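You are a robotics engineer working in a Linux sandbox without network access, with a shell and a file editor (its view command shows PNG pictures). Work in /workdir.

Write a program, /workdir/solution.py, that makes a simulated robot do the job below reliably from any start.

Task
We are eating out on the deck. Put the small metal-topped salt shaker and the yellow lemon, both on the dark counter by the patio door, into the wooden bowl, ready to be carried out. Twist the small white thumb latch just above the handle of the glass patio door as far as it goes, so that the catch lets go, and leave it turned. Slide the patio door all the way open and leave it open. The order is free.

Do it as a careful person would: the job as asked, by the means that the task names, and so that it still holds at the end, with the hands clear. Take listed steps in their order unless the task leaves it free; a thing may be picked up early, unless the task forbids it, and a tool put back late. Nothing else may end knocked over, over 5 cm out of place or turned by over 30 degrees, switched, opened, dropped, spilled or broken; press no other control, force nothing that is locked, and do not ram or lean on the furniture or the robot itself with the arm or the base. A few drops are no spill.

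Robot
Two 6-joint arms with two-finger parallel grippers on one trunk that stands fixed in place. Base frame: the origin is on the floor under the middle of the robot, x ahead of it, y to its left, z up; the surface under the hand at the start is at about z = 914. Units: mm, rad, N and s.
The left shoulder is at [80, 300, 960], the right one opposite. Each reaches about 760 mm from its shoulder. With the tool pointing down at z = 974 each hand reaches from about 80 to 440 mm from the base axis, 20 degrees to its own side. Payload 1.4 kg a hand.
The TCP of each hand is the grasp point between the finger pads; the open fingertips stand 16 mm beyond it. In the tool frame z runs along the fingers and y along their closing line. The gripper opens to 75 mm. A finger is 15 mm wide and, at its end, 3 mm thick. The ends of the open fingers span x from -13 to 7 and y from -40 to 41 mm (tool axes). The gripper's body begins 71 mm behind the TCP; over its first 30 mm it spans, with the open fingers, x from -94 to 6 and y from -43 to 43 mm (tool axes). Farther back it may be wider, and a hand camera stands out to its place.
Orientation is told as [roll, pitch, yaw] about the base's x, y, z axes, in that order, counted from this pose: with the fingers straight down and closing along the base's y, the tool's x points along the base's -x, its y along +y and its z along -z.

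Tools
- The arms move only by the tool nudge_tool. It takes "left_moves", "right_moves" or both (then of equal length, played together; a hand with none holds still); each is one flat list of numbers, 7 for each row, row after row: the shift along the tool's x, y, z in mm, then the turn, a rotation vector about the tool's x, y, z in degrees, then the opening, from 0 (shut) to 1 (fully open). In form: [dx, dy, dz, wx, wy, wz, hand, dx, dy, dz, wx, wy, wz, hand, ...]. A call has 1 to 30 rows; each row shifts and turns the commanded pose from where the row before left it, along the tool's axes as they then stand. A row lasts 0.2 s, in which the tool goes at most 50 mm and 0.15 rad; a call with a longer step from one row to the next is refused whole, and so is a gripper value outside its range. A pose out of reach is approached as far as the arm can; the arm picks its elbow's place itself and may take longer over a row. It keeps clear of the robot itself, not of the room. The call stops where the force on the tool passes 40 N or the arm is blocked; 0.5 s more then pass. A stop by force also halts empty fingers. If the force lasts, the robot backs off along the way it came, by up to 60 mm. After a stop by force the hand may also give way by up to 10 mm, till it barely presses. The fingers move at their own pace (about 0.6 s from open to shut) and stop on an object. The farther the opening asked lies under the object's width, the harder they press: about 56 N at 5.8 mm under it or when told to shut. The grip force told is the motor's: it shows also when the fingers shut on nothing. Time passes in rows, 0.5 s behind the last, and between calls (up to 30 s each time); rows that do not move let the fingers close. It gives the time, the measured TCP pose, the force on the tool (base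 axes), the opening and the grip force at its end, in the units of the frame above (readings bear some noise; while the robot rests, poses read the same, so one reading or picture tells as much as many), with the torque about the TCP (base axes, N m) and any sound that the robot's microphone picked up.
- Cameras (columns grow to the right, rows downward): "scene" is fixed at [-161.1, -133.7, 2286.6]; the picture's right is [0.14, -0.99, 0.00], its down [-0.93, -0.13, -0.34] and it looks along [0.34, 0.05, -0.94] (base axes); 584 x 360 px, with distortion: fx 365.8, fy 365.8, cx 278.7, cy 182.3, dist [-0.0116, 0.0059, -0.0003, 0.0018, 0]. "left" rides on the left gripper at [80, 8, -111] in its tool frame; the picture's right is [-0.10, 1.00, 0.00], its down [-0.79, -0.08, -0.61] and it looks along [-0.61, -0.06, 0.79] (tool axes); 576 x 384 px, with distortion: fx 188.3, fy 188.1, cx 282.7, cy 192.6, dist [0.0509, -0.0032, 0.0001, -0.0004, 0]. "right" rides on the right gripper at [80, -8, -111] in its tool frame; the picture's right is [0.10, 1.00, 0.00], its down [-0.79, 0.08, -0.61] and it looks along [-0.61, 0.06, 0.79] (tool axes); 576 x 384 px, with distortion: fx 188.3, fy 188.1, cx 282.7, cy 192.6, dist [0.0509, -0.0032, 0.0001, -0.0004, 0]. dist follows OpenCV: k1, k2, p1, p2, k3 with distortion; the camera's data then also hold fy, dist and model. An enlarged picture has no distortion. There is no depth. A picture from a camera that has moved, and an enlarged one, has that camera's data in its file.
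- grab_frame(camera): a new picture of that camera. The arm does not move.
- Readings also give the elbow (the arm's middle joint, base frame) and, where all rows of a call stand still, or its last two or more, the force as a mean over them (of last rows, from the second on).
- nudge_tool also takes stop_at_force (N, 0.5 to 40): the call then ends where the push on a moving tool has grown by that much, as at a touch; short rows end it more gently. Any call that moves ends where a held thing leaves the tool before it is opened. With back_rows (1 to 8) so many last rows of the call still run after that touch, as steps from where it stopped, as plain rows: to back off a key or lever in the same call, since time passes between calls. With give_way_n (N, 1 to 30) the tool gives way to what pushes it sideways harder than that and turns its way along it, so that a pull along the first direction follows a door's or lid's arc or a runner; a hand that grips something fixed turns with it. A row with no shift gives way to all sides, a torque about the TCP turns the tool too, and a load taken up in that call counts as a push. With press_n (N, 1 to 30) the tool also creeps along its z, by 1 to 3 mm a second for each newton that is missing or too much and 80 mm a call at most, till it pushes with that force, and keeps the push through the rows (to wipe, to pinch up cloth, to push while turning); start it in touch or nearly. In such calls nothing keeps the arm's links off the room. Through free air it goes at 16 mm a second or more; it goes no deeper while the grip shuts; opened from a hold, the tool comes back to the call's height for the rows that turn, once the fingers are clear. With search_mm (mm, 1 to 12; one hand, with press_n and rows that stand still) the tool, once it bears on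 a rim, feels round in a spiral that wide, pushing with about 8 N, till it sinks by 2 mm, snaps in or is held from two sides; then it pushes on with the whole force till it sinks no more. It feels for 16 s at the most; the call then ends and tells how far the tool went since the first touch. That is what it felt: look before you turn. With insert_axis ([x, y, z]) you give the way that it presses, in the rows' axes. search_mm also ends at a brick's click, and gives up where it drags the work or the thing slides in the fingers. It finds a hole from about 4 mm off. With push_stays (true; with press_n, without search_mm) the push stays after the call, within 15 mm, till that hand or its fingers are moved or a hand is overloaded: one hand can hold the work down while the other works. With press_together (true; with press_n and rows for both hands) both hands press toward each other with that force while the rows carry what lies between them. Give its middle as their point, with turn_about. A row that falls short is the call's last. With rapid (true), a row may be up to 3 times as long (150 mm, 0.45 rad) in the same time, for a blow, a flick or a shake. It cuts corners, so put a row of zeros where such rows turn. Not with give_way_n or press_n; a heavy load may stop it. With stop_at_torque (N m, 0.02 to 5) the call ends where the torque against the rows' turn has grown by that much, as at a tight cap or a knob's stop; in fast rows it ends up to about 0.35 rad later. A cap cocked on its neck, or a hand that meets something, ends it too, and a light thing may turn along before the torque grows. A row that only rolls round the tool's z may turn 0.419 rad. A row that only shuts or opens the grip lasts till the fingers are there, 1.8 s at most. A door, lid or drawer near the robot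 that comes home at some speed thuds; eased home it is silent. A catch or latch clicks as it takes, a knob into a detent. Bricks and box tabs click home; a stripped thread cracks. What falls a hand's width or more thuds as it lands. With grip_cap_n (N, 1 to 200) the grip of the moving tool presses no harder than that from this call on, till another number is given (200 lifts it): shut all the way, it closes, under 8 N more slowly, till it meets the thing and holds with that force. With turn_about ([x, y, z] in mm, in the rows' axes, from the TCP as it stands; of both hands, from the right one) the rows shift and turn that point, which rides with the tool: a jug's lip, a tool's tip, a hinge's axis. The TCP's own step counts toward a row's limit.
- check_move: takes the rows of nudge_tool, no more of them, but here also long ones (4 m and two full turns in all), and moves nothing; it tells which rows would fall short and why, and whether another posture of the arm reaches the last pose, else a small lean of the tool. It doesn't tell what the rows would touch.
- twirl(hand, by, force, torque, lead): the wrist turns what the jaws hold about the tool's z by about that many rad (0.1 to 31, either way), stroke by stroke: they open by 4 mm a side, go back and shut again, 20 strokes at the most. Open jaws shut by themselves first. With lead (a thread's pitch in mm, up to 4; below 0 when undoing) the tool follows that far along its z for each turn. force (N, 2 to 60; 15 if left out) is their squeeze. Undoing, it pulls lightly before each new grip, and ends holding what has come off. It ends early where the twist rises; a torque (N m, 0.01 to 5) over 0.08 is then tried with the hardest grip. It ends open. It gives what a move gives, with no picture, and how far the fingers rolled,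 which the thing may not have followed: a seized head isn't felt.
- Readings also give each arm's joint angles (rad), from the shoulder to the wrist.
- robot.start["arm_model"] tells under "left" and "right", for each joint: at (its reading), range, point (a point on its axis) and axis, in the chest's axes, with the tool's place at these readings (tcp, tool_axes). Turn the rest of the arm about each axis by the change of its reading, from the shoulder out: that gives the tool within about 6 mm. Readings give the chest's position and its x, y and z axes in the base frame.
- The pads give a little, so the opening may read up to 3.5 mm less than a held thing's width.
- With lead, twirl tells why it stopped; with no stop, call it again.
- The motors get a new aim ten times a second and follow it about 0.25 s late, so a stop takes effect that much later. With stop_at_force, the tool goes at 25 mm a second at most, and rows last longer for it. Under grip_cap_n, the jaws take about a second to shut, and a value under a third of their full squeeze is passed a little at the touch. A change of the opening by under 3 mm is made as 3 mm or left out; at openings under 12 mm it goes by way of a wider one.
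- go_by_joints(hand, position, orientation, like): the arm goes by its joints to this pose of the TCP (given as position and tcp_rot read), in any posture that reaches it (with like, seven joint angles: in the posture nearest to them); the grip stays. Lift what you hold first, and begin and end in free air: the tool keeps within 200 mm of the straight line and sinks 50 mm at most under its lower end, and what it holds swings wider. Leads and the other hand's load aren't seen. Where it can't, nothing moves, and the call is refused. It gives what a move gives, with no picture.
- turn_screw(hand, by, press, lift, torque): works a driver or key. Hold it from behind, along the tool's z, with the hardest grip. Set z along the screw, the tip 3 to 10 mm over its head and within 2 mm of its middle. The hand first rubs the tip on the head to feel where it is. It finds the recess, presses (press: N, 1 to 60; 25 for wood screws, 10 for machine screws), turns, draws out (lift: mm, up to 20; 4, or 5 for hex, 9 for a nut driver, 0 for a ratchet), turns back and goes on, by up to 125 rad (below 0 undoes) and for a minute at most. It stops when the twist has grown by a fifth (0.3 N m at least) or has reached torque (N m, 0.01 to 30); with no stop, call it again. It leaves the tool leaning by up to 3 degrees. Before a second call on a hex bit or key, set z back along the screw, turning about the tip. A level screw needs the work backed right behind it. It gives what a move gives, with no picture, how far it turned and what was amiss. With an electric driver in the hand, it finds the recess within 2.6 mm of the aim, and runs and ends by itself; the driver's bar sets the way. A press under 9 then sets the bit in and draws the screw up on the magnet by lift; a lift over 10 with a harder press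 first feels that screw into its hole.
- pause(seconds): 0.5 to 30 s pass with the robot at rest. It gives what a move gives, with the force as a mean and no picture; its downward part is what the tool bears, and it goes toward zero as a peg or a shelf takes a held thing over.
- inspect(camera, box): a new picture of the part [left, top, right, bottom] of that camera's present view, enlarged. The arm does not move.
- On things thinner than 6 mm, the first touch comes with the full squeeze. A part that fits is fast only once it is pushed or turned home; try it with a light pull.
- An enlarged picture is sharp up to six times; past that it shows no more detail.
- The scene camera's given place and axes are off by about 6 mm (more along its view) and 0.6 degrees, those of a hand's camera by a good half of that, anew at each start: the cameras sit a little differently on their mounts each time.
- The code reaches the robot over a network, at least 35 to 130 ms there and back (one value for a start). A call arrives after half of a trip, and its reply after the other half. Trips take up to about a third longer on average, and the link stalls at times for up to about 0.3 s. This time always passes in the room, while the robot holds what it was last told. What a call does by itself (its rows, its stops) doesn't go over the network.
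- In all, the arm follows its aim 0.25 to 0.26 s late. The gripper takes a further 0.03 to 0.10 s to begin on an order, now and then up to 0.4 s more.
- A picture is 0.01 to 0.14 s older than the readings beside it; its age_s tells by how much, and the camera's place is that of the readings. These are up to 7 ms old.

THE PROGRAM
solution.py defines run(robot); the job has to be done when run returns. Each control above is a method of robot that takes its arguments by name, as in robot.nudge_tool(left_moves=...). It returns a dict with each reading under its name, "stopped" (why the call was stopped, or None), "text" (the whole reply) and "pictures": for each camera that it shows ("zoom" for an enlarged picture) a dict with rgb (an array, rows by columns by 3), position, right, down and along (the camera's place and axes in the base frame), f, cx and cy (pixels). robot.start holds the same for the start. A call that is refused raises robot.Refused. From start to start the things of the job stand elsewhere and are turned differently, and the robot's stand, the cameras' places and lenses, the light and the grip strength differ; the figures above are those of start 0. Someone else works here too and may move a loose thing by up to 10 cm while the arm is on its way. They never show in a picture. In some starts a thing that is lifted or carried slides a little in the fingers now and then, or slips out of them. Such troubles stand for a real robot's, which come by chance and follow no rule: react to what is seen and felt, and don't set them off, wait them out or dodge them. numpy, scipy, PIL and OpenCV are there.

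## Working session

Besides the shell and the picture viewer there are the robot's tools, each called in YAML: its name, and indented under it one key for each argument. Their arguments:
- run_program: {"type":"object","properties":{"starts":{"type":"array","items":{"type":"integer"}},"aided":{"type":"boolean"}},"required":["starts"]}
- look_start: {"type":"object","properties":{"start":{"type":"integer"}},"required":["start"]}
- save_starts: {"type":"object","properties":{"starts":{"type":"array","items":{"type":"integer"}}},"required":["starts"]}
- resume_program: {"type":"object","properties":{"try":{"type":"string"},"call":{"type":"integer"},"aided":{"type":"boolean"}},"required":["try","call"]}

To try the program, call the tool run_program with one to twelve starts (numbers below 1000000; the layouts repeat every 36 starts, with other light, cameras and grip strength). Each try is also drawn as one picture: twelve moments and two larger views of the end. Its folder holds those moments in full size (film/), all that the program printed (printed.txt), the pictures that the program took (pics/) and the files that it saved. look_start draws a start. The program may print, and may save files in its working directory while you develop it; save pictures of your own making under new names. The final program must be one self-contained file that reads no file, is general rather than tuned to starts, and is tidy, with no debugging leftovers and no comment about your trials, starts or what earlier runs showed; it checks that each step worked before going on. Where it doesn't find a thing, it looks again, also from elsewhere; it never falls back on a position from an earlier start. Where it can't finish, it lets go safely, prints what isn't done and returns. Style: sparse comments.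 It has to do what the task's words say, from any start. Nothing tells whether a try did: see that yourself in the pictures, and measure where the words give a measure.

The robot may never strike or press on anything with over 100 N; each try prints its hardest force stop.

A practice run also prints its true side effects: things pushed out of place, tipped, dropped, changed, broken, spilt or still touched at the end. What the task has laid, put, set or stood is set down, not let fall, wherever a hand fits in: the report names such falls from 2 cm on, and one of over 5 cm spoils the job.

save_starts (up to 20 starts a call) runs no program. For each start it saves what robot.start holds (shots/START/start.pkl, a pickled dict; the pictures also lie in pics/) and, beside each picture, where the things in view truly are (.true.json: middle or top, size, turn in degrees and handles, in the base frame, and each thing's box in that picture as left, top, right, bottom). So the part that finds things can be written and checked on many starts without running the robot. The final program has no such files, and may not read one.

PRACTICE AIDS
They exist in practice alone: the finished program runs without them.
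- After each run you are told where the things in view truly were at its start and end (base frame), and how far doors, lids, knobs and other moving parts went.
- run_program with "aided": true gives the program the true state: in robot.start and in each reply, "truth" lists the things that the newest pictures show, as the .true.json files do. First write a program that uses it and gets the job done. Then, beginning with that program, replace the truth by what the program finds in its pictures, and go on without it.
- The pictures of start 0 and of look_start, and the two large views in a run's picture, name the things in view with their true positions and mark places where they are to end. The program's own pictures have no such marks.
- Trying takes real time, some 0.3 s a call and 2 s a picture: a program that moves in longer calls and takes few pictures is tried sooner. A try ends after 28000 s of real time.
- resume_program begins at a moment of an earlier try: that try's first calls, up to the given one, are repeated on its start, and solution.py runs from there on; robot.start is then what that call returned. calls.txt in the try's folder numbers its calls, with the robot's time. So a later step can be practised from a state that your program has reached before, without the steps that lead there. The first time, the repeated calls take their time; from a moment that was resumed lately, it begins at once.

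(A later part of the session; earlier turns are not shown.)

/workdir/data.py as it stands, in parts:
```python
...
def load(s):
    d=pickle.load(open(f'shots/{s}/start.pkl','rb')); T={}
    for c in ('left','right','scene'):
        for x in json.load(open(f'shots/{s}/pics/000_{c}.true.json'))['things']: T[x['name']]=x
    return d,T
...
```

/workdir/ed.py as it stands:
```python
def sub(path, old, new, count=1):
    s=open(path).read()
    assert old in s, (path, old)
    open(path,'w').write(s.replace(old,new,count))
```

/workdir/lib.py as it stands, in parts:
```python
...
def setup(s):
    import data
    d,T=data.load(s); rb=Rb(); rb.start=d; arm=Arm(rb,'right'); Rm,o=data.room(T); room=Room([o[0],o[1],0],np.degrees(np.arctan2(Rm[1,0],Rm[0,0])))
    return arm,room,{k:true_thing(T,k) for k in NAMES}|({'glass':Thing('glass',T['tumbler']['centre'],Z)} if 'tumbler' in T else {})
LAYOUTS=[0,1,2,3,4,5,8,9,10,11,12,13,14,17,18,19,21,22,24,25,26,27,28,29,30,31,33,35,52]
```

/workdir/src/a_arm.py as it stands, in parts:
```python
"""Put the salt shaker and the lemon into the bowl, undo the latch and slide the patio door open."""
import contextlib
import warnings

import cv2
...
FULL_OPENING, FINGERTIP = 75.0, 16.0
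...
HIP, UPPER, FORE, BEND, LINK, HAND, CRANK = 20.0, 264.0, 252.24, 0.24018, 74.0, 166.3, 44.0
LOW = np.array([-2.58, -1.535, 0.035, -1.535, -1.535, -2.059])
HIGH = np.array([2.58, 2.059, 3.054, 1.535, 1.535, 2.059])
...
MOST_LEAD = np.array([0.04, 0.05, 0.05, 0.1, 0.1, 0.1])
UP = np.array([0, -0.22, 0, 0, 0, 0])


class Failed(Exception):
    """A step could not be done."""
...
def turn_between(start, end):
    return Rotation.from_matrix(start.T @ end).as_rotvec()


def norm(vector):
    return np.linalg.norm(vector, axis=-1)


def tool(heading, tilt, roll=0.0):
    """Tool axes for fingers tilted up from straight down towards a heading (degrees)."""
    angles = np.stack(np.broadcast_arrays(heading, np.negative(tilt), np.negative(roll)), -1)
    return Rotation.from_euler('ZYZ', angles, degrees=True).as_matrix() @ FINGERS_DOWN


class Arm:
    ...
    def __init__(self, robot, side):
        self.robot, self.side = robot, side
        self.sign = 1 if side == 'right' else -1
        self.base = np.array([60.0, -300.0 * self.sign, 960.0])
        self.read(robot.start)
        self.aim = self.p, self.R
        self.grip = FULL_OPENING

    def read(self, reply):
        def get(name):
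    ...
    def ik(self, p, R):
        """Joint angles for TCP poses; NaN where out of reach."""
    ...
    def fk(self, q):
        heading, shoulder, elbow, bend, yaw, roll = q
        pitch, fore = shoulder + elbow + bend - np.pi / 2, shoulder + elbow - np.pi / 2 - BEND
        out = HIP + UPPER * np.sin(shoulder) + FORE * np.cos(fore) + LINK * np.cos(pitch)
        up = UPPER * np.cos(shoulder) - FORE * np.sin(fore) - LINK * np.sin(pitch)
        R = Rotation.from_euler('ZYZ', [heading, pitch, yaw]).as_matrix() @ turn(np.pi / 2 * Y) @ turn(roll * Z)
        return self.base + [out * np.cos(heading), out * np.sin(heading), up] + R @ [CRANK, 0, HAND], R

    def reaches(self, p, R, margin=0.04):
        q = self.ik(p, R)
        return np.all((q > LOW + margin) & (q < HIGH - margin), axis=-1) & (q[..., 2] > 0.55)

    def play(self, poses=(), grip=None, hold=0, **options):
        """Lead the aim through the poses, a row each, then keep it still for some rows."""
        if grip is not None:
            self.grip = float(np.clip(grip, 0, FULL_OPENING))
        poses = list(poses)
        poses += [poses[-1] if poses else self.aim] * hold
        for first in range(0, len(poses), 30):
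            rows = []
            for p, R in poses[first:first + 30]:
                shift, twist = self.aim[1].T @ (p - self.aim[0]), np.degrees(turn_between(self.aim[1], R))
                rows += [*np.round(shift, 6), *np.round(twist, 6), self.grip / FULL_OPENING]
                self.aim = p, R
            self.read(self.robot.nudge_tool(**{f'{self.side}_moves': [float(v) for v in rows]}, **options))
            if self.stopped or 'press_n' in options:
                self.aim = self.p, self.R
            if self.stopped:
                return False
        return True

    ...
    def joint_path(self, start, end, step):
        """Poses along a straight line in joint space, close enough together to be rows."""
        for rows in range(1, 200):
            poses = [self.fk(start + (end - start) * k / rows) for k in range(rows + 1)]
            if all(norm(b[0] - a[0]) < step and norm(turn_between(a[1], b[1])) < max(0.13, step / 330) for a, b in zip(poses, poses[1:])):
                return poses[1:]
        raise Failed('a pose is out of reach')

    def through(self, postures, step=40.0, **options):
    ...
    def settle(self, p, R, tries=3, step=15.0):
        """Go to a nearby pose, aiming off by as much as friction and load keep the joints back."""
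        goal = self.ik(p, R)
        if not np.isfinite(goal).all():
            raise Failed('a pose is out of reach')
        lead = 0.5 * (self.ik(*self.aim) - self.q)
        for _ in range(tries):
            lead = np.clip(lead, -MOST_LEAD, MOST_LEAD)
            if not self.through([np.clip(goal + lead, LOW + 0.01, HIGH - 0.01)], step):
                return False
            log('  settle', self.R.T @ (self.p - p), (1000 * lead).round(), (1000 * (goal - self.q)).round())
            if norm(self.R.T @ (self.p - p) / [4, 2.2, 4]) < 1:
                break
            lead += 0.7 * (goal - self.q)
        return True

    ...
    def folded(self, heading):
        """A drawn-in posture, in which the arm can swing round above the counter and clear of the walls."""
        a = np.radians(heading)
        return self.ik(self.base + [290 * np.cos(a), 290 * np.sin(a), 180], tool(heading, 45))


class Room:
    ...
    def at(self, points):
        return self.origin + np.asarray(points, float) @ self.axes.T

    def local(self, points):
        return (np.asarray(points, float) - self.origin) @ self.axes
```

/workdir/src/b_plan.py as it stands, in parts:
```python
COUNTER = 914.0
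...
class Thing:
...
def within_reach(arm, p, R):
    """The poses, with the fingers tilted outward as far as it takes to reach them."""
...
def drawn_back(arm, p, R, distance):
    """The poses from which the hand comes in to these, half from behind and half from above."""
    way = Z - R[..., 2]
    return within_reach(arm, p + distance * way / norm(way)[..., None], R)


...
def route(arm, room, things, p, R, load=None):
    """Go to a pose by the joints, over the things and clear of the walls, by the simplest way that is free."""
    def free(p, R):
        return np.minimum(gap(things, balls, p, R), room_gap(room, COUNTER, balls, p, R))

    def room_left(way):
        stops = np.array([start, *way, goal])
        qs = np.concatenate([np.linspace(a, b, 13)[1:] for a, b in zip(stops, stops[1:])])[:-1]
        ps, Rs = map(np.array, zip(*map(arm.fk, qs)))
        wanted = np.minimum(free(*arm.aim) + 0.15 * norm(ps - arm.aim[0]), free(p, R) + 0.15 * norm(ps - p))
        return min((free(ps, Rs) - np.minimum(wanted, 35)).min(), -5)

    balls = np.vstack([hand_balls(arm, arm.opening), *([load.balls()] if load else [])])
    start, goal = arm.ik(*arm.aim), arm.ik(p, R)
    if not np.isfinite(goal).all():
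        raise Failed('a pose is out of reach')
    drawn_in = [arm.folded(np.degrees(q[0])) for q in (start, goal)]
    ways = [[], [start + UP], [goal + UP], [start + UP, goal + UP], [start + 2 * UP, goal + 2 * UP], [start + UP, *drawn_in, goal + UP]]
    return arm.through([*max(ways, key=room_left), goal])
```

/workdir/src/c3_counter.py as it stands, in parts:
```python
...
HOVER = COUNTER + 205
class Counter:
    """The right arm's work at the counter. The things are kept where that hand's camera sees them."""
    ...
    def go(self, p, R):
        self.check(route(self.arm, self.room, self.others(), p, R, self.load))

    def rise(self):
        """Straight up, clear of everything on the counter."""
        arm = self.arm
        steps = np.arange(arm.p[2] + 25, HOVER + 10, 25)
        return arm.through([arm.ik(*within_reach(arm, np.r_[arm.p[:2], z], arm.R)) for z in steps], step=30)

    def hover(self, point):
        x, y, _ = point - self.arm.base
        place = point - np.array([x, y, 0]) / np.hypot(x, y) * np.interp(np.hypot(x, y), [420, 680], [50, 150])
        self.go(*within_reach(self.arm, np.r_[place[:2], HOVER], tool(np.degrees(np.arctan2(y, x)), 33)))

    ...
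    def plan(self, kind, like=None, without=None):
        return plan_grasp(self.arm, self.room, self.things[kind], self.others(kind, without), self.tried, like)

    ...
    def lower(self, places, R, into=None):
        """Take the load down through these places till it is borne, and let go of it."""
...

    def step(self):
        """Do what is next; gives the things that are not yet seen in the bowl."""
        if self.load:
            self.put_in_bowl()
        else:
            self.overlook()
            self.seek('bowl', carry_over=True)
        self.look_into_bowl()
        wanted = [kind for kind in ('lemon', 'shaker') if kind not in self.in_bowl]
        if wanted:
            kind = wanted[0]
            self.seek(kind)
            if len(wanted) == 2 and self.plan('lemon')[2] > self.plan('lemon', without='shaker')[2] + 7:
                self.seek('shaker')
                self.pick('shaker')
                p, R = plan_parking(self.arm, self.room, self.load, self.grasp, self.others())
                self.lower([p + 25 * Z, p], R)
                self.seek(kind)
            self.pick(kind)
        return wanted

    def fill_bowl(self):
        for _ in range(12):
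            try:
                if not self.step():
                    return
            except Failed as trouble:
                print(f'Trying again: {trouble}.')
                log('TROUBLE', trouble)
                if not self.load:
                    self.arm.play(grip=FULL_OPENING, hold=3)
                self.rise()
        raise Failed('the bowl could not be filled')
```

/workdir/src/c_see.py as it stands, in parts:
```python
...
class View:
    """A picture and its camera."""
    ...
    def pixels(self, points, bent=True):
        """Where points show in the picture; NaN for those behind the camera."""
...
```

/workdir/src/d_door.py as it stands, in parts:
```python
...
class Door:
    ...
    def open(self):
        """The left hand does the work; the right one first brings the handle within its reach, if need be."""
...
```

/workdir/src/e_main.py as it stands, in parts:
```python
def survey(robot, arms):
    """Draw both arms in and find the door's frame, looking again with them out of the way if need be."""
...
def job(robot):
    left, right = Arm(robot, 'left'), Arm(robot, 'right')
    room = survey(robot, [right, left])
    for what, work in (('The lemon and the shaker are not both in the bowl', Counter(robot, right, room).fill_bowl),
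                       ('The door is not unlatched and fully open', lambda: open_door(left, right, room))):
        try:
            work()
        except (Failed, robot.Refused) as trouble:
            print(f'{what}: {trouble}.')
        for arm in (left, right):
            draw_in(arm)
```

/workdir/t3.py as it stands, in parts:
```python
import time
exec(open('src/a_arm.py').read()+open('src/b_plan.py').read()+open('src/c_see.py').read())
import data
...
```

View /workdir/runs/050_start144/film.png

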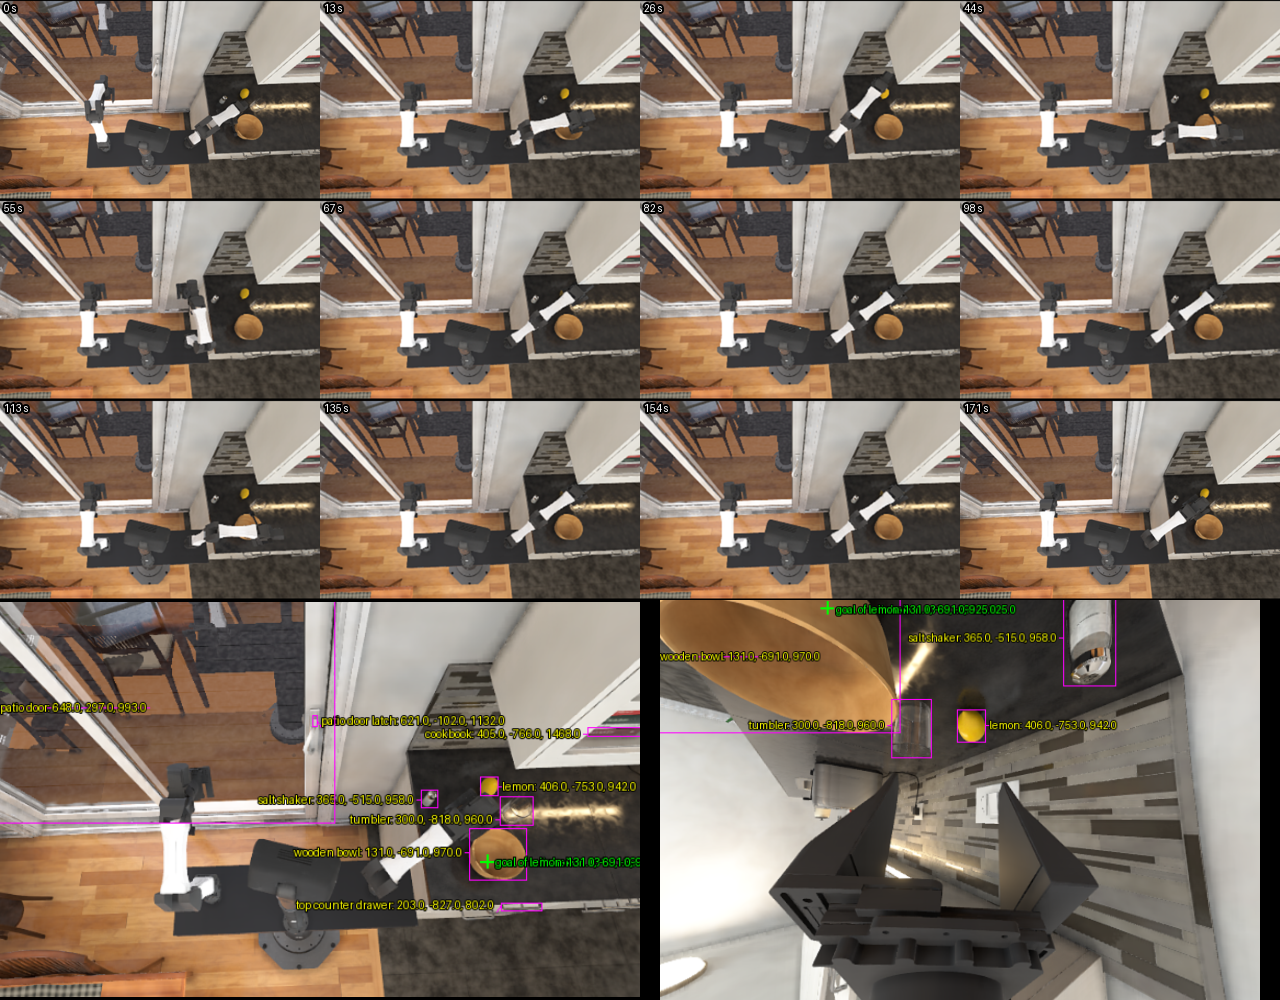

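```bash
cd /workdir; sed -n 1,50p runs/050_start144/calls.txt | cut -c1-260; cat runs/050_start144/printed.txt | head -40 | cut -c1-300
```

```text
1 3.6 s nudge_tool
2 6.6 s nudge_tool
3 9.3 s nudge_tool
4 9.4 s inspect
5 13.2 s nudge_tool
6 13.2 s grab_frame
7 15.1 s nudge_tool
8 15.2 s grab_frame
9 16.6 s nudge_tool
10 16.7 s grab_frame
11 17.7 s nudge_tool
12 18.8 s nudge_tool
13 18.9 s grab_frame
14 20.1 s nudge_tool
15 23.8 s nudge_tool
16 25.6 s nudge_tool
17 26.8 s nudge_tool
18 28.5 s nudge_tool
19 29.3 s nudge_tool
20 31.3 s nudge_tool
21 33.0 s nudge_tool
22 36.6 s nudge_tool
23 36.6 s inspect
24 40.9 s nudge_tool
25 41.0 s grab_frame
26 44.3 s nudge_tool
27 44.3 s grab_frame
28 48.2 s nudge_tool
29 49.4 s nudge_tool
30 50.6 s nudge_tool
31 51.8 s nudge_tool
32 54.7 s nudge_tool
33 54.8 s inspect
34 58.9 s nudge_tool
35 58.9 s grab_frame
36 62.2 s nudge_tool
37 62.2 s grab_frame
38 66.0 s nudge_tool
39 67.2 s nudge_tool
40 70.8 s nudge_tool
41 70.8 s inspect
42 74.9 s nudge_tool
43 75.0 s grab_frame
44 78.2 s nudge_tool
45 78.3 s grab_frame
46 82.1 s nudge_tool
47 83.2 s nudge_tool
48 86.8 s nudge_tool
49 86.9 s inspect
50 91.1 s nudge_tool
Trying again: the hand was stopped: stopped in row 16 (right hand): the arm was blocked (forearm on something outside); the commanded pose is now the measured one.
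Trying again: the hand was stopped: stopped in row 4 (right hand): the arm was blocked; the commanded pose is now the measured one.
Trying again: the hand was stopped: stopped in row 16 (right hand): the arm was blocked (forearm on something outside); the commanded pose is now the measured one.
Trying again: the hand was stopped: stopped in row 16 (right hand): the arm was blocked (forearm on something outside); the commanded pose is now the measured one.
Trying again: the hand was stopped: stopped in row 16 (right hand): the arm was blocked (forearm on something outside); the commanded pose is now the measured one.
Trying again: the hand was stopped: stopped in row 3 (right hand): the force on the tool passed its limit at 40 N (the readings are from after the stop); the commanded pose is now the measured one.
Trying again: the hand was stopped: stopped in row 16 (right hand): the arm was blocked (forearm on something outside); the commanded pose is now the measured one.
Trying again: the hand was stopped: stopped in row 4 (right hand): the arm was blocked; the commanded pose is now the measured one.
Trying again: the hand was stopped: stopped in row 16 (right hand): the arm was blocked (forearm on something outside); the commanded pose is now the measured one.
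Trying again: the hand was stopped: stopped in row 3 (right hand): the force on the tool passed its limit at 40 N (the readings are from after the stop); the commanded pose is now the measured one.
Trying again: the hand was stopped: stopped in row 16 (right hand): the arm was blocked (forearm on something outside); the commanded pose is now the measured one.
Trying again: the hand was stopped: stopped in row 16 (right hand): the arm was blocked (forearm on something outside); the commanded pose is now the measured one.
the bowl could not be filled
t 171.3 stops 12
```

```bash
cd /workdir; cat lib.py; cat data.py | head -60; cat > t29.py <<'E'
from lib import *
import pickle
shots = pickle.load(open('runs/050_start144/shots.pkl','rb'))
print([s['tag'] for s in shots][:10])
E
python3 t29.py; grep -n "room" runs/050_start144/log.txt | head
```

```text
import glob
exec(''.join(open(f'/workdir/src/{n}.py').read() for n in ['a_arm','b_plan','c_see','c2_things','c4_hardware']))
np.set_printoptions(suppress=True, precision=1, linewidth=200)
NAMES={'lemon':'lemon','shaker':'salt shaker','bowl':'wooden bowl'}
def true_thing(T,k):
    t=T[NAMES[k]]; a=np.radians(t['yaw'])
    return Thing(k,t['centre'],[np.cos(a),np.sin(a),0] if k=='lemon' else Z)
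def draw(im,view,th,col,k=1):
    try: _,u,n=outline(view,th)
    except Failed: return
    for p in u:
        if np.isfinite(p).all() and abs(p).max()<5000: cv2.circle(im,(int((p[0]+.5)*k),int((p[1]+.5)*k)),1,col,-1)

def log(*a): pass
class Rb: pass
def setup(s):
    import data
    d,T=data.load(s); rb=Rb(); rb.start=d; arm=Arm(rb,'right'); Rm,o=data.room(T); room=Room([o[0],o[1],0],np.degrees(np.arctan2(Rm[1,0],Rm[0,0])))
    return arm,room,{k:true_thing(T,k) for k in NAMES}|({'glass':Thing('glass',T['tumbler']['centre'],Z)} if 'tumbler' in T else {})
LAYOUTS=[0,1,2,3,4,5,8,9,10,11,12,13,14,17,18,19,21,22,24,25,26,27,28,29,30,31,33,35,52]
import json,os,pickle,numpy as np,cv2
np.set_printoptions(suppress=True,precision=2,linewidth=170)
def starts(): return sorted(int(x) for x in os.listdir('shots') if os.path.exists(f'shots/{x}/start.pkl'))
def load(s):
    d=pickle.load(open(f'shots/{s}/start.pkl','rb')); T={}
    for c in ('left','right','scene'):
        for x in json.load(open(f'shots/{s}/pics/000_{c}.true.json'))['things']: T[x['name']]=x
    return d,T
def room(T):
    D=T['patio door']; ay=np.array(D['axis']); ay/=np.linalg.norm(ay); ax=np.array([ay[1],-ay[0],0])
    R=np.c_[ax,ay,[0,0,1]]; o=np.array(D['handles'][0])-R@[-49,35,990]
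    return R,o
def proj(c,P):
    d=np.asarray(P,float)-c['position']; z=d@c['along']; x=d@c['right']/z; y=d@c['down']/z
    if 'dist' in c:
        k1,k2,p1,p2,k3=c['dist']; r2=x*x+y*y; s=1+k1*r2+k2*r2*r2
        x,y=x*s+2*p1*x*y+p2*(r2+2*x*x), y*s+p1*(r2+2*y*y)+2*p2*x*y
    return np.stack([c['cx']+c['f']*x,c['cy']+c.get('fy',c['f'])*y],-1)
def loadpic(path):
    c=json.load(open(path[:-4]+'.json'))
    for k in ('position','right','down','along'): c[k]=np.array(c[k])
    c['rgb']=cv2.imread(path)[:,:,::-1].copy(); return c
def rect(c,P):
    uv=proj(c,P).astype(np.float32); h,w=c['rgb'].shape[:2]
    ok=(uv[...,0]>=0)&(uv[...,0]<w-1)&(uv[...,1]>=0)&(uv[...,1]<h-1)&((P-c['position'])@c['along']>0)
    return cv2.remap(c['rgb'],uv[...,0],uv[...,1],cv2.INTER_LINEAR),ok
def ticks(im,us,vs,step):
    im=im.copy()
    for i,u in enumerate(us):
        if abs(u/step-round(u/step))<1e-6: cv2.line(im,(i,0),(i,8),(255,0,0),1); cv2.putText(im,str(int(u)),(i-14,20),0,0.35,(255,0,0),1)
    for i,u in enumerate(vs):
        if abs(u/step-round(u/step))<1e-6: cv2.line(im,(0,i),(8,i),(255,0,0),1); cv2.putText(im,str(int(u)),(10,i+4),0,0.35,(255,0,0),1)
    return im
['0 zoom', '1 right', '2 right', '3 right', '4 right', '5 zoom', '6 right', '7 right', '8 zoom', '9 right']
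```

```bash
cd /workdir; cat > t29.py <<'E'
from lib import *
exec(open('src/c3_counter.py').read())
arm,room,things=setup(0)
def links(arm,q):
    heading, shoulder, elbow, bend, yaw, roll = q
    pitch, fore = shoulder + elbow + bend - np.pi / 2, shoulder + elbow - np.pi / 2 - BEND
    d=np.array([np.cos(heading),np.sin(heading),0])
    s=arm.base+HIP*d; e=s+UPPER*(np.sin(shoulder)*d+np.cos(shoulder)*Z); w=e+FORE*(np.cos(fore)*d-np.sin(fore)*Z); k=w+LINK*(np.cos(pitch)*d-np.sin(pitch)*Z)
    return np.array([s,e,w,k,arm.fk(q)[0]])
def through(qs,**k):
    qs=[arm.ik(*arm.aim),*qs]; print('n postures',len(qs)); row=0
    for a,b in zip(qs,qs[1:]):
        for pose in arm.joint_path(a,b,40):
            row+=1; q=arm.ik(*pose); L=room.local(links(arm,q))
            cam=room.local(pose[0]+pose[1]@[80,-8,-118])
            if SHOW: print(row,L[1].round(),L[2].round(),L[3].round(),L[4].round(),'cam',cam.round(),q.round(2))
    arm.aim=arm.fk(qs[-1]); return True
arm.through=through
c=Counter(None,arm,room); c.things=things
SHOW=False
c.hover(things['bowl'].middle)
x, y, _ = things['bowl'].middle - arm.base
R = tool(np.degrees(np.arctan2(y, x)), 28, 90)
c.go(*within_reach(arm, np.r_[things['bowl'].middle[:2], HOVER] - 35 * R[:, 0], R))
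SHOW=True
c.hover(things['lemon'].middle)
print(room.origin,room.heading)
E
python3 t29.py
```

```text
n postures 3
n postures 2
n postures 2
1 [-561. -281. 1218.] [-565. -506. 1333.] [-566. -540. 1268.] [-508. -605. 1120.] cam [-445. -520. 1216.] [-1.59  0.21  1.12  1.32  0.11  1.27]
2 [-558. -288. 1217.] [-552. -510. 1335.] [-551. -545. 1270.] [-492. -606. 1120.] cam [-436. -512. 1212.] [-1.54  0.24  1.09  1.33  0.1   1.19]
3 [-554. -294. 1215.] [-538. -514. 1337.] [-535. -550. 1272.] [-477. -606. 1120.] cam [-427. -505. 1208.] [-1.5   0.26  1.05  1.33  0.09  1.1 ]
4 [-549. -299. 1213.] [-524. -517. 1338.] [-520. -553. 1273.] [-462. -606. 1120.] cam [-420. -498. 1204.] [-1.45  0.28  1.01  1.34  0.08  1.02]
5 [-544. -305. 1212.] [-509. -520. 1339.] [-503. -556. 1275.] [-446. -606. 1120.] cam [-414. -491. 1200.] [-1.41  0.31  0.97  1.34  0.08  0.93]
6 [-538. -310. 1210.] [-494. -521. 1340.] [-487. -558. 1276.] [-431. -605. 1120.] cam [-409. -486. 1195.] [-1.37  0.33  0.93  1.35  0.07  0.85]
7 [-532. -315. 1207.] [-479. -522. 1341.] [-470. -559. 1277.] [-416. -604. 1120.] cam [-404. -481. 1192.] [-1.32  0.36  0.9   1.35  0.06  0.76]
8 [-526. -319. 1205.] [-464. -522. 1342.] [-453. -559. 1278.] [-401. -602. 1120.] cam [-400. -476. 1188.] [-1.28  0.38  0.86  1.36  0.06  0.68]
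9 [-519. -323. 1203.] [-449. -521. 1342.] [-436. -558. 1279.] [-386. -600. 1120.] cam [-397. -473. 1184.] [-1.23  0.41  0.82  1.36  0.05  0.59]
10 [-511. -327. 1200.] [-433. -520. 1342.] [-418. -556. 1280.] [-371. -597. 1120.] cam [-393. -470. 1181.] [-1.19  0.43  0.78  1.37  0.04  0.51]
11 [-504. -329. 1197.] [-418. -517. 1342.] [-401. -554. 1280.] [-356. -594. 1119.] cam [-390. -469. 1178.] [-1.14  0.45  0.74  1.37  0.04  0.42]
12 [-495. -332. 1194.] [-402. -514. 1342.] [-384. -550. 1281.] [-341. -591. 1119.] cam [-386. -468. 1175.] [-1.1   0.48  0.71  1.38  0.03  0.34]
13 [-487. -334. 1191.] [-387. -509. 1342.] [-367. -545. 1281.] [-326. -587. 1119.] cam [-382. -468. 1173.] [-1.05  0.5   0.67  1.38  0.02  0.25]
14 [-479. -335. 1188.] [-372. -504. 1342.] [-349. -540. 1281.] [-310. -583. 1119.] cam [-378. -469. 1171.] [-1.01  0.53  0.63  1.39  0.01  0.17]
15 [-470. -336. 1185.] [-357. -498. 1341.] [-333. -533. 1280.] [-295. -579. 1119.] cam [-373. -470. 1170.] [-0.96  0.55  0.59  1.39  0.01  0.08]
16 [-461. -336. 1182.] [-342. -492. 1341.] [-316. -526. 1280.] [-279. -573. 1119.] cam [-367. -472. 1169.] [-0.92  0.58  0.55  1.4   0.    0.  ]
[620. -94.   0.] -0.0
```

```bash
cd /workdir; cat > t30.py <<'E'
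from lib import *
import data,pickle
ims=[]
def box(im,v,room,k,x0,y0,z0):
    for a,b in [((x0,y0,z0),(-20,y0,z0)),((x0,y0,z0),(x0,-1300,z0)),((x0,y0,z0),(x0,y0,1900))]:
        for p in v.pixels(room.at(np.linspace(a,b,25))):
            if np.isfinite(p).all() and abs(p).max()<3000: cv2.circle(im,(int((p[0]+.5)*k),int((p[1]+.5)*k)),1,(255,0,0),-1)
for s in (0,37,17,9):
    arm,room,things=setup(s); d,T=data.load(s)
    v=View(d['pictures']['scene']); k=2
    im=cv2.resize(np.uint8(np.clip(v.rgb,0,255)),None,fx=k,fy=k,interpolation=cv2.INTER_CUBIC)
    box(im,v,room,k,-340,-510,1370)
    c=v.pixels(room.at([-340,-510,1370]))*k; x,y=int(np.clip(c[0]-250,0,im.shape[1]-500)),int(np.clip(c[1]-200,0,im.shape[0]-400))
    ims.append(im[y:y+400,x:x+500])
shots = pickle.load(open('runs/050_start144/shots.pkl','rb'))
cv2.imwrite('v/a.png',np.vstack([np.hstack(ims[:2]),np.hstack(ims[2:])])[:,:,::-1])
E
python3 t30.py
```

```text
(no output)
```

View /workdir/v/a.png

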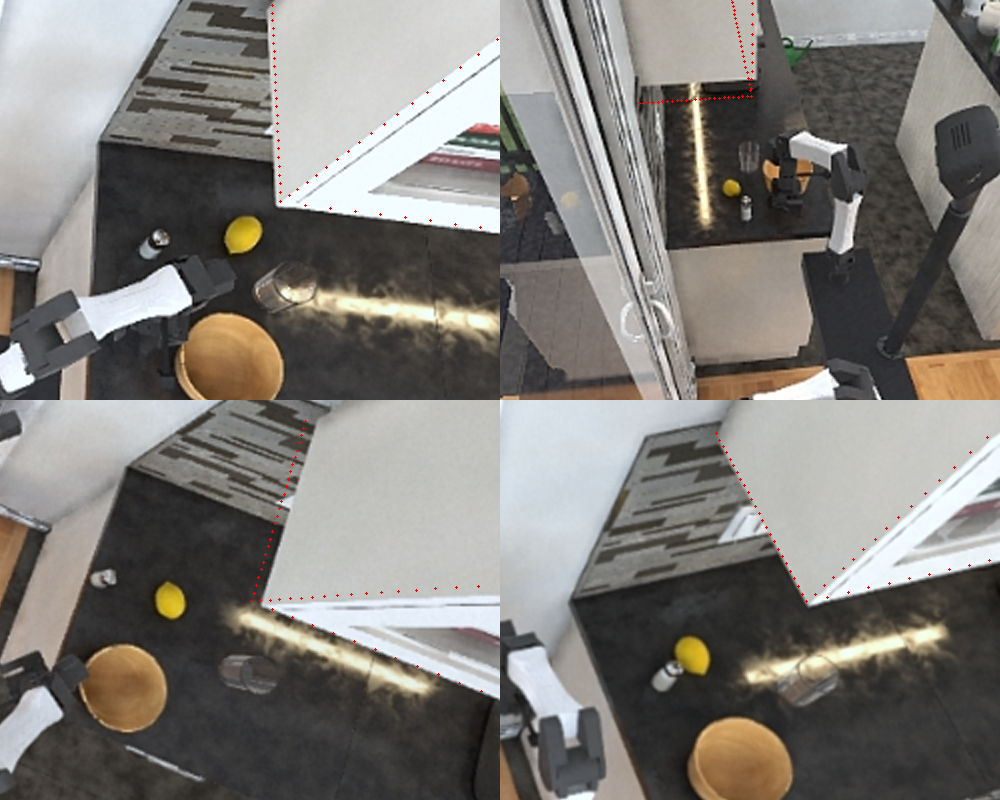

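```bash
cd /workdir; cp -r src src_bak7; cat > e1.py <<'E'
from ed import sub
A,B,C='src/a_arm.py','src/b_plan.py','src/c3_counter.py'
sub(A,"""UP = np.array([0, -0.22, 0, 0, 0, 0])
""","""UP = np.array([0, -0.22, 0, 0, 0, 0])
CABINET_CORNER = np.array([-360.0, -500.0, 1370.0])
""")
sub(A,"""        self.grip = FULL_OPENING

    def read""","""        self.grip, self.room = FULL_OPENING, None

    def read""")
sub(A,"""    def reaches(self, p, R, margin=0.04):
        q = self.ik(p, R)
        return np.all((q > LOW + margin) & (q < HIGH - margin), axis=-1) & (q[..., 2] > 0.55)
""","""    def headroom(self, q):
        \"\"\"How far the wrist, the arm's highest part, stays from the wall cabinet over the counter.\"\"\"
        heading, shoulder, fore = q[..., 0], q[..., 1], q[..., 1] + q[..., 2] - BEND
        out, up = HIP + UPPER * np.sin(shoulder) + FORE * np.sin(fore), UPPER * np.cos(shoulder) + FORE * np.cos(fore)
        wrist = self.room.local(self.base + np.stack([out * np.cos(heading), out * np.sin(heading), up], -1))
        return norm(np.maximum((CABINET_CORNER - wrist) * [1, -1, 1], 0)) - 50

    def reaches(self, p, R, margin=0.04):
        q = self.ik(p, R)
        return np.all((q > LOW + margin) & (q < HIGH - margin), axis=-1) & (q[..., 2] > 0.55) & (self.headroom(q) > 25)
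""")
sub(A,"""            rows = []
            for p, R in poses[first:first + 30]:
                shift, twist = self.aim[1].T @ (p - self.aim[0]), np.degrees(turn_between(self.aim[1], R))
                rows += [*np.round(shift, 6), *np.round(twist, 6), self.grip / FULL_OPENING]
                self.aim = p, R
            self.read(self.robot.nudge_tool(**{f'{self.side}_moves': [float(v) for v in rows]}, **options))
            if self.stopped or 'press_n' in options:
                self.aim = self.p, self.R
            if self.stopped:
""","""            rows, way = [], [self.aim, *poses[first:first + 30]]
            for (p0, R0), (p, R) in zip(way, way[1:]):
                rows += [*(R0.T @ (p - p0)), *np.degrees(turn_between(R0, R)), self.grip / FULL_OPENING]
            try:
                self.read(self.robot.nudge_tool(**{f'{self.side}_moves': np.round(rows, 6).tolist()}, **options))
            except self.robot.Refused as refusal:
                raise Failed(f'a move was refused ({refusal})') from refusal
            self.aim = (self.p, self.R) if self.stopped or 'press_n' in options else way[-1]
            if self.stopped:
""")
sub(A,"""        for rows in range(1, 200):
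            poses = [self.fk(start + (end - start) * k / rows) for k in range(rows + 1)]
            if all(norm(b[0] - a[0]) < step and norm(turn_between(a[1], b[1])) < max(0.13, step / 330) for a, b in zip(poses, poses[1:])):
                return poses[1:]
        raise Failed('a pose is out of reach')
""","""        if not np.isfinite(end - start).all():
            raise Failed('a pose is out of reach')
        for rows in itertools.count(1):
            poses = [self.fk(q) for q in np.linspace(start, end, rows + 1)]
            if all(norm(p - p0) < step and norm(turn_between(R0, R)) < max(0.13, step / 330)
                   for (p0, R0), (p, R) in zip(poses, poses[1:])):
                return poses[1:]
""")
sub(A,"import contextlib\n","import contextlib\nimport itertools\n")
sub(A,"""        goal = self.ik(p, R)
        if not np.isfinite(goal).all():
            raise Failed('a pose is out of reach')
        lead = 0.5 * (self.ik(*self.aim) - self.q)
""","""        goal, lead = self.ik(p, R), 0.5 * (self.ik(*self.aim) - self.q)
""")
sub(B,"""        return min((free(ps, Rs) - np.minimum(wanted, 35)).min(), -5)
""","""        return min((free(ps, Rs) - np.minimum(wanted, 35)).min(), 2 * (arm.headroom(qs).min() - 20), -5)
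""")
sub('src/e_main.py',"""    room = survey(robot, [right, left])
""","""    room = left.room = right.room = survey(robot, [right, left])
""")
sub('lib.py',"    return arm,room,","    arm.room=room\n    return arm,room,")
E
python3 e1.py; cat ed.py; python3 t29.py | tail -5
cat > t31.py <<'E'
from lib import *
exec(open('src/c3_counter.py').read())
for s in LAYOUTS:
    arm,room,things=setup(s); out=[]
    def through(qs,**k):
        qs=[arm.ik(*arm.aim),*qs]; h=999
        for a,b in zip(qs,qs[1:]): h=min(h,arm.headroom(np.linspace(a,b,20)).min())
        arm.aim=arm.fk(qs[-1]); arm.p,arm.R=arm.aim; out.append(f'{h:.0f}/{len(qs)-1}/t{np.degrees(np.arccos(-arm.R[2,2])):.0f}'); return True
    arm.through=through
    c=Counter(None,arm,room); c.things=things
    arm.through([arm.folded(room.heading+10)]); arm.through([arm.folded(room.heading-100)])
    for kind in ('lemon','shaker'):
        c.hover(things['bowl'].middle)
        x, y, _ = things['bowl'].middle - arm.base
        R = tool(np.degrees(np.arctan2(y, x)), 28, 90)
        c.go(*within_reach(arm, np.r_[things['bowl'].middle[:2], HOVER] - 35 * R[:, 0], R))
        c.hover(things[kind].middle)
        p,R,cost=c.plan(kind); c.go(*drawn_back(arm,p,R,70)); arm.through([arm.ik(p,R)]); c.rise(); out.append(f'c{cost:.1f} |')
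    for x, y in ((-250, -450), (-250, -620), (-480, -650), (-480, -480)): c.hover(room.at([x,y,COUNTER]))
    print(s,' '.join(out))
E
python3 t31.py
```

```text
def sub(path, old, new, count=1):
    s=open(path).read()
    assert old in s, (path, old)
    open(path,'w').write(s.replace(old,new,count))
13 [-524. -270. 1219.] [-408. -473. 1314.] [-382. -518. 1262.] [-326. -587. 1114.] cam [-387. -460. 1142.] [-1.05  0.2   1.22  0.93  0.02  0.25]
14 [-521. -269. 1218.] [-396. -466. 1313.] [-367. -512. 1261.] [-311. -583. 1115.] cam [-382. -462. 1139.] [-1.01  0.21  1.22  0.9   0.01  0.17]
15 [-518. -267. 1218.] [-384. -460. 1311.] [-352. -504. 1261.] [-295. -578. 1117.] cam [-377. -463. 1137.] [-0.96  0.21  1.23  0.88  0.01  0.08]
16 [-515. -265. 1218.] [-372. -452. 1310.] [-338. -497. 1261.] [-279. -573. 1119.] cam [-372. -466. 1136.] [-0.92  0.21  1.23  0.85 -0.   -0.  ]
[620. -94.   0.] -0.0
0 108/1/t45 157/1/t45 113/1/t33 113/1/t28 25/1/t49 25/1/t36 89/1/t36 31/7/t56 c2.6 | 11/1/t33 113/1/t28 38/1/t33 63/1/t28 80/1/t28 29/6/t30 c0.0 | 29/1/t33 31/1/t44 27/1/t33 100/1/t33
1 123/1/t45 187/1/t45 123/1/t33 123/1/t28 30/1/t40 24/1/t32 86/1/t32 25/7/t53 c1.0 | 29/1/t33 123/1/t28 71/1/t33 75/1/t28 85/1/t28 27/6/t28 c0.0 | 27/1/t33 29/1/t42 29/1/t33 117/1/t33
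2 334/1/t45 257/1/t45 205/1/t33 205/1/t28 43/1/t42 42/2/t56 141/1/t56 91/7/t71 c4.4 | 60/1/t33 205/1/t28 101/1/t33 95/1/t32 105/1/t32 66/6/t39 c0.0 | 72/1/t33 52/1/t42 52/1/t33 136/1/t33
3 177/1/t45 257/1/t45 173/1/t33 173/1/t28 52/1/t44 52/2/t54 135/1/t52 87/7/t69 c12.4 | 56/1/t33 173/1/t28 90/1/t33 105/1/t32 116/1/t32 87/6/t41 c0.0 | 91/1/t33 52/1/t42 52/1/t33 136/1/t33
4 281/1/t45 187/1/t45 146/1/t33 146/1/t28 33/1/t44 22/1/t32 82/1/t32 28/7/t55 c2.2 | 23/1/t33 146/1/t28 74/1/t33 95/1/t32 114/1/t32 63/6/t32 c0.0 | 63/1/t33 29/1/t42 29/1/t33 117/1/t33
5 123/1/t45 187/1/t45 81/1/t33 81/1/t28 27/1/t47 26/1/t40 98/1/t40 31/7/t56 c4.5 | 12/1/t33 81/1/t28 20/1/t33 48/1/t28 66/1/t28 32/6/t39 c0.0 | 32/1/t33 29/1/t42 29/1/t33 117/1/t33
8 123/1/t45 187/1/t45 132/1/t33 132/1/t28 27/1/t40 17/1/t36 87/1/t36 29/7/t55 c0.2 | 25/1/t33 132/1/t28 79/1/t33 108/1/t28 116/1/t28 72/6/t28 c0.0 | 72/1/t33 29/1/t42 29/1/t33 117/1/t33
9 330/1/t45 226/1/t45 158/1/t33 158/1/t28 35/1/t35 22/2/t59 129/1/t56 61/7/t68 c7.4 | 56/1/t33 158/1/t28 71/1/t33 73/1/t32 90/1/t32 47/6/t39 c0.0 | 50/1/t33 33/1/t40 33/1/t33 119/1/t33
10 281/1/t45 187/1/t45 155/1/t33 155/1/t28 32/1/t38 27/1/t32 85/1/t32 27/7/t52 c0.1 | 32/1/t33 155/1/t28 47/1/t33 65/1/t32 89/1/t32 36/6/t34 c0.0 | 36/1/t33 29/1/t42 29/1/t33 117/1/t33
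11 123/1/t45 187/1/t45 64/1/t33 64/1/t30 30/1/t49 28/2/t52 124/1/t52 58/7/t65 c0.9 | 18/3/t33 64/1/t30 39/1/t33 108/1/t28 117/1/t28 74/6/t28 c0.0 | 74/1/t33 29/1/t42 29/1/t33 117/1/t33
12 281/1/t45 187/1/t45 106/1/t33 106/1/t28 29/1/t44 22/1/t46 100/1/t44 36/7/t59 c4.2 | 25/1/t33 106/1/t28 54/1/t33 117/1/t28 127/1/t28 93/6/t30 c0.0 | 86/1/t33 29/1/t42 29/1/t33 117/1/t33
13 334/1/t45 257/1/t45 191/1/t33 191/1/t28 61/1/t35 46/1/t34 94/1/t32 51/7/t51 c10.1 | 47/1/t33 191/1/t28 107/1/t33 126/1/t32 136/1/t32 99/6/t37 c0.0 | 103/1/t33 52/1/t42 52/1/t33 136/1/t33
14 176/1/t45 257/1/t45 155/1/t33 155/1/t28 57/1/t35 44/1/t29 84/1/t24 40/7/t44 c6.6 | 40/1/t33 155/1/t28 96/1/t33 108/1/t28 113/1/t28 86/6/t37 c0.0 | 92/1/t33 52/1/t42 52/1/t33 136/1/t33
17 324/1/t45 388/1/t45 253/1/t33 246/1/t28 166/1/t47 157/2/t56 186/1/t56 162/7/t74 c31.8 | 161/1/t33 246/1/t28 186/1/t38 171/1/t40 173/1/t40 163/6/t56 c0.2 | 174/1/t44 152/1/t61 152/1/t40 216/1/t33
18 124/1/t45 187/1/t45 105/1/t33 105/1/t28 27/1/t47 29/3/t57 127/1/t56 60/7/t67 c9.5 | 44/1/t33 105/1/t28 23/1/t33 23/1/t28 54/1/t28 26/6/t46 c0.0 | 29/1/t33 29/1/t42 29/1/t33 117/1/t33
19 177/1/t45 257/1/t45 155/1/t33 155/1/t28 56/1/t42 51/1/t46 117/1/t44 71/7/t62 c13.3 | 54/1/t33 155/1/t28 72/1/t33 65/1/t32 80/1/t32 57/6/t46 c0.0 | 58/1/t33 52/1/t42 52/1/t33 136/1/t33
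21 154/1/t45 226/1/t45 124/1/t33 124/1/t28 30/1/t42 28/1/t42 103/1/t40 46/7/t60 c30.9 | 32/1/t33 124/1/t28 63/1/t33 62/2/t45 94/1/t44 57/6/t51 c0.7 | 57/1/t33 33/1/t40 33/1/t33 119/1/t33
22 135/1/t45 257/1/t45 187/1/t33 182/1/t28 50/1/t42 44/1/t48 116/1/t48 65/7/t64 c7.0 | 51/1/t33 182/1/t28 95/1/t33 111/1/t32 120/1/t32 104/6/t46 c0.0 | 104/1/t33 52/1/t42 52/1/t33 136/1/t33
24 132/1/t45 187/1/t45 98/1/t33 98/1/t28 31/1/t47 27/1/t38 94/1/t36 33/7/t56 c15.4 | 9/3/t33 98/1/t28 33/1/t33 57/1/t28 73/1/t28 36/6/t37 c0.0 | 37/1/t33 29/1/t42 29/1/t33 117/1/t33
25 334/1/t45 257/1/t45 192/1/t33 192/1/t28 55/1/t38 54/2/t57 156/1/t56 100/7/t67 c3.3 | 97/1/t33 192/1/t28 95/1/t33 86/1/t32 97/1/t32 63/6/t41 c0.0 | 69/1/t33 52/1/t42 52/1/t33 136/1/t33
26 107/1/t45 131/1/t45 131/1/t33 131/1/t28 30/1/t40 13/1/t26 70/1/t24 23/7/t47 c0.4 | 29/1/t33 131/1/t28 55/1/t33 99/1/t32 118/1/t32 68/6/t32 c0.0 | 68/1/t33 28/1/t44 28/2/t33 83/1/t33
27 281/1/t45 187/1/t45 148/1/t33 148/1/t28 32/1/t40 20/1/t28 79/1/t28 26/7/t53 c0.5 | 31/1/t33 148/1/t28 37/1/t33 29/1/t28 57/1/t28 26/6/t44 c0.0 | 31/1/t33 29/1/t42 29/1/t33 117/1/t33
28 137/1/t45 198/1/t45 144/1/t33 144/1/t28 33/1/t42 24/1/t34 88/1/t32 30/7/t54 c1.0 | 27/1/t33 144/1/t28 43/1/t33 54/1/t32 77/1/t32 29/6/t39 c0.0 | 31/1/t33 27/1/t40 24/1/t33 102/1/t33
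29 101/1/t45 150/1/t45 67/1/t33 67/1/t28 30/1/t49 24/1/t40 92/1/t40 30/7/t56 c1.5 | 6/3/t33 67/1/t28 23/1/t33 92/1/t32 117/1/t32 73/6/t32 c0.0 | 69/1/t33 27/1/t44 27/1/t33 117/1/t33
30 137/1/t45 198/1/t45 136/1/t33 136/1/t28 23/1/t44 26/1/t44 112/1/t44 48/7/t60 c0.4 | 24/1/t33 136/1/t28 45/1/t33 71/1/t32 89/1/t32 46/6/t39 c0.0 | 49/1/t33 27/1/t40 24/1/t33 102/1/t33
31 154/1/t45 226/1/t45 176/1/t33 176/1/t28 35/1/t35 26/1/t39 94/1/t36 44/7/t52 c3.6 | 44/1/t33 176/1/t28 52/1/t33 57/1/t32 76/1/t32 44/6/t43 c0.0 | 45/1/t33 33/1/t40 33/1/t33 119/1/t33
33 177/1/t45 257/1/t45 190/1/t33 190/1/t28 50/1/t40 47/1/t50 127/1/t48 82/7/t65 c2.0 | 55/1/t33 190/1/t28 112/1/t33 139/1/t32 148/1/t32 105/6/t32 c0.0 | 105/1/t33 52/1/t42 52/1/t33 136/1/t33
35 275/1/t45 157/1/t45 104/1/t33 104/1/t28 29/1/t49 26/1/t34 89/1/t32 30/7/t55 c0.6 | 9/1/t33 104/1/t28 25/2/t33 25/1/t28 56/1/t28 26/6/t44 c0.0 | 28/1/t33 31/1/t44 27/1/t33 100/1/t33
52 134/1/t45 187/1/t45 100/1/t33 100/1/t28 32/1/t47 27/3/t53 116/1/t52 55/7/t65 c5.4 | 43/1/t33 100/1/t28 27/2/t33 26/1/t36 74/1/t36 30/6/t47 c0.1 | 30/1/t33 29/1/t42 29/1/t33 117/1/t33
```

```bash
cd /workdir; cat > e2.py <<'E'
from ed import sub
A,B,C='src/a_arm.py','src/b_plan.py','src/c3_counter.py'
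sub(B,"""    ways = [[], [start + UP], [goal + UP], [start + UP, goal + UP], [start + 2 * UP, goal + 2 * UP], [start + UP, *drawn_in, goal + UP]]
""","""    ways = [[], [start + UP], [goal + UP], [np.r_[goal[0], start[1:]]], [np.r_[start[0], goal[1:]]], [start + UP, goal + UP],
            [start + 2 * UP, goal + 2 * UP], drawn_in, [start + UP, *drawn_in, goal + UP]]
""")
sub(C,"""    def step(self):
        \"\"\"Do what is next; gives the things that are not yet seen in the bowl.\"\"\"""","""    def step(self, order):
        \"\"\"Do what is next; gives the things that are not yet seen in the bowl.\"\"\"""")
sub(C,"for kind in ('lemon', 'shaker') if kind not in self.in_bowl]\n        if wanted:","for kind in order if kind not in self.in_bowl]\n        if wanted:")
sub(C,"if len(wanted) == 2 and self.plan","if wanted == ['lemon', 'shaker'] and self.plan")
sub(C,"""        for _ in range(12):
            try:
                if not self.step():
                    return
""","""        for order in [('lemon', 'shaker')] * 8 + [('shaker', 'lemon')] * 5:
            try:
                if not self.step(order):
                    return
""")
sub(C,"""        raise Failed('the bowl could not be filled')""","""        if self.load:
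            p, R = self.grasp
            self.lower([p + 25 * Z, p], R)
        raise Failed('every attempt went wrong')""")
sub('src/e_main.py',"except (Failed, robot.Refused) as trouble","except Failed as trouble")
E
python3 e2.py; python3 t31.py | awk '{m=999; for(i=2;i<=NF;i++){ if (split($i,a,"/")==3 && a[1]+0<m) m=a[1]+0}; printf "%s:%s ", $1, m}'; echo; for s in 145 146 168; do grep -A3 TOPPLED runs/050_start$s/log.txt | cut -c1-420; done
```

```text
0:25 1:24 2:42 3:52 4:22 5:20 8:22 9:22 10:27 11:28 12:25 13:46 14:40 17:152 18:23 19:51 21:28 22:44 24:27 25:52 26:19 27:20 28:24 29:19 30:23 31:26 33:47 35:25 52:26 
   37 TOPPLED
   40 pic 5 zoom
   40 overlook 10 [('bowl', array([ 177., -681.,  970.]), array([0., 0., 1.]), np.float64(1.0)), ('lemon', array([ 377., -694.,  942.]), array([-0.4,  0.9,  0. ]), np.float64(0.96)), ('shaker', array([ 266., -543.,  958.]), array([0., 0., 1.]), np.float64(0.77)), ('glass', array([ 295., -838.,  960.]), array([0., 0., 1.]), np.float32(0.24))]
   44 pic 6 right
   33 TOPPLED
   36 pic 5 zoom
   36 overlook 10 [('bowl', array([ 189., -654.,  970.]), array([0., 0., 1.]), np.float64(1.0)), ('lemon', array([ 479., -777.,  943.]), array([0.2, 1. , 0. ]), np.float64(1.0)), ('shaker', array([ 406., -560.,  958.]), array([0., 0., 1.]), np.float64(0.88)), ('glass', array([ 371., -900.,  960.]), array([0., 0., 1.]), np.float32(0.24))]
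   40 pic 6 right
   37 TOPPLED
   40 pic 5 zoom
   40 overlook 10 [('bowl', array([ 256., -656.,  970.]), array([0., 0., 1.]), np.float64(1.0)), ('lemon', array([ 465., -723.,  943.]), array([ 0.9, -0.4,  0. ]), np.float64(0.97)), ('shaker', array([ 435., -543.,  958.]), array([0., 0., 1.]), np.float64(0.89)), ('glass', array([ 317., -836.,  960.]), array([0., 0., 1.]), np.float32(0.18))]
   43 pic 6 right
```

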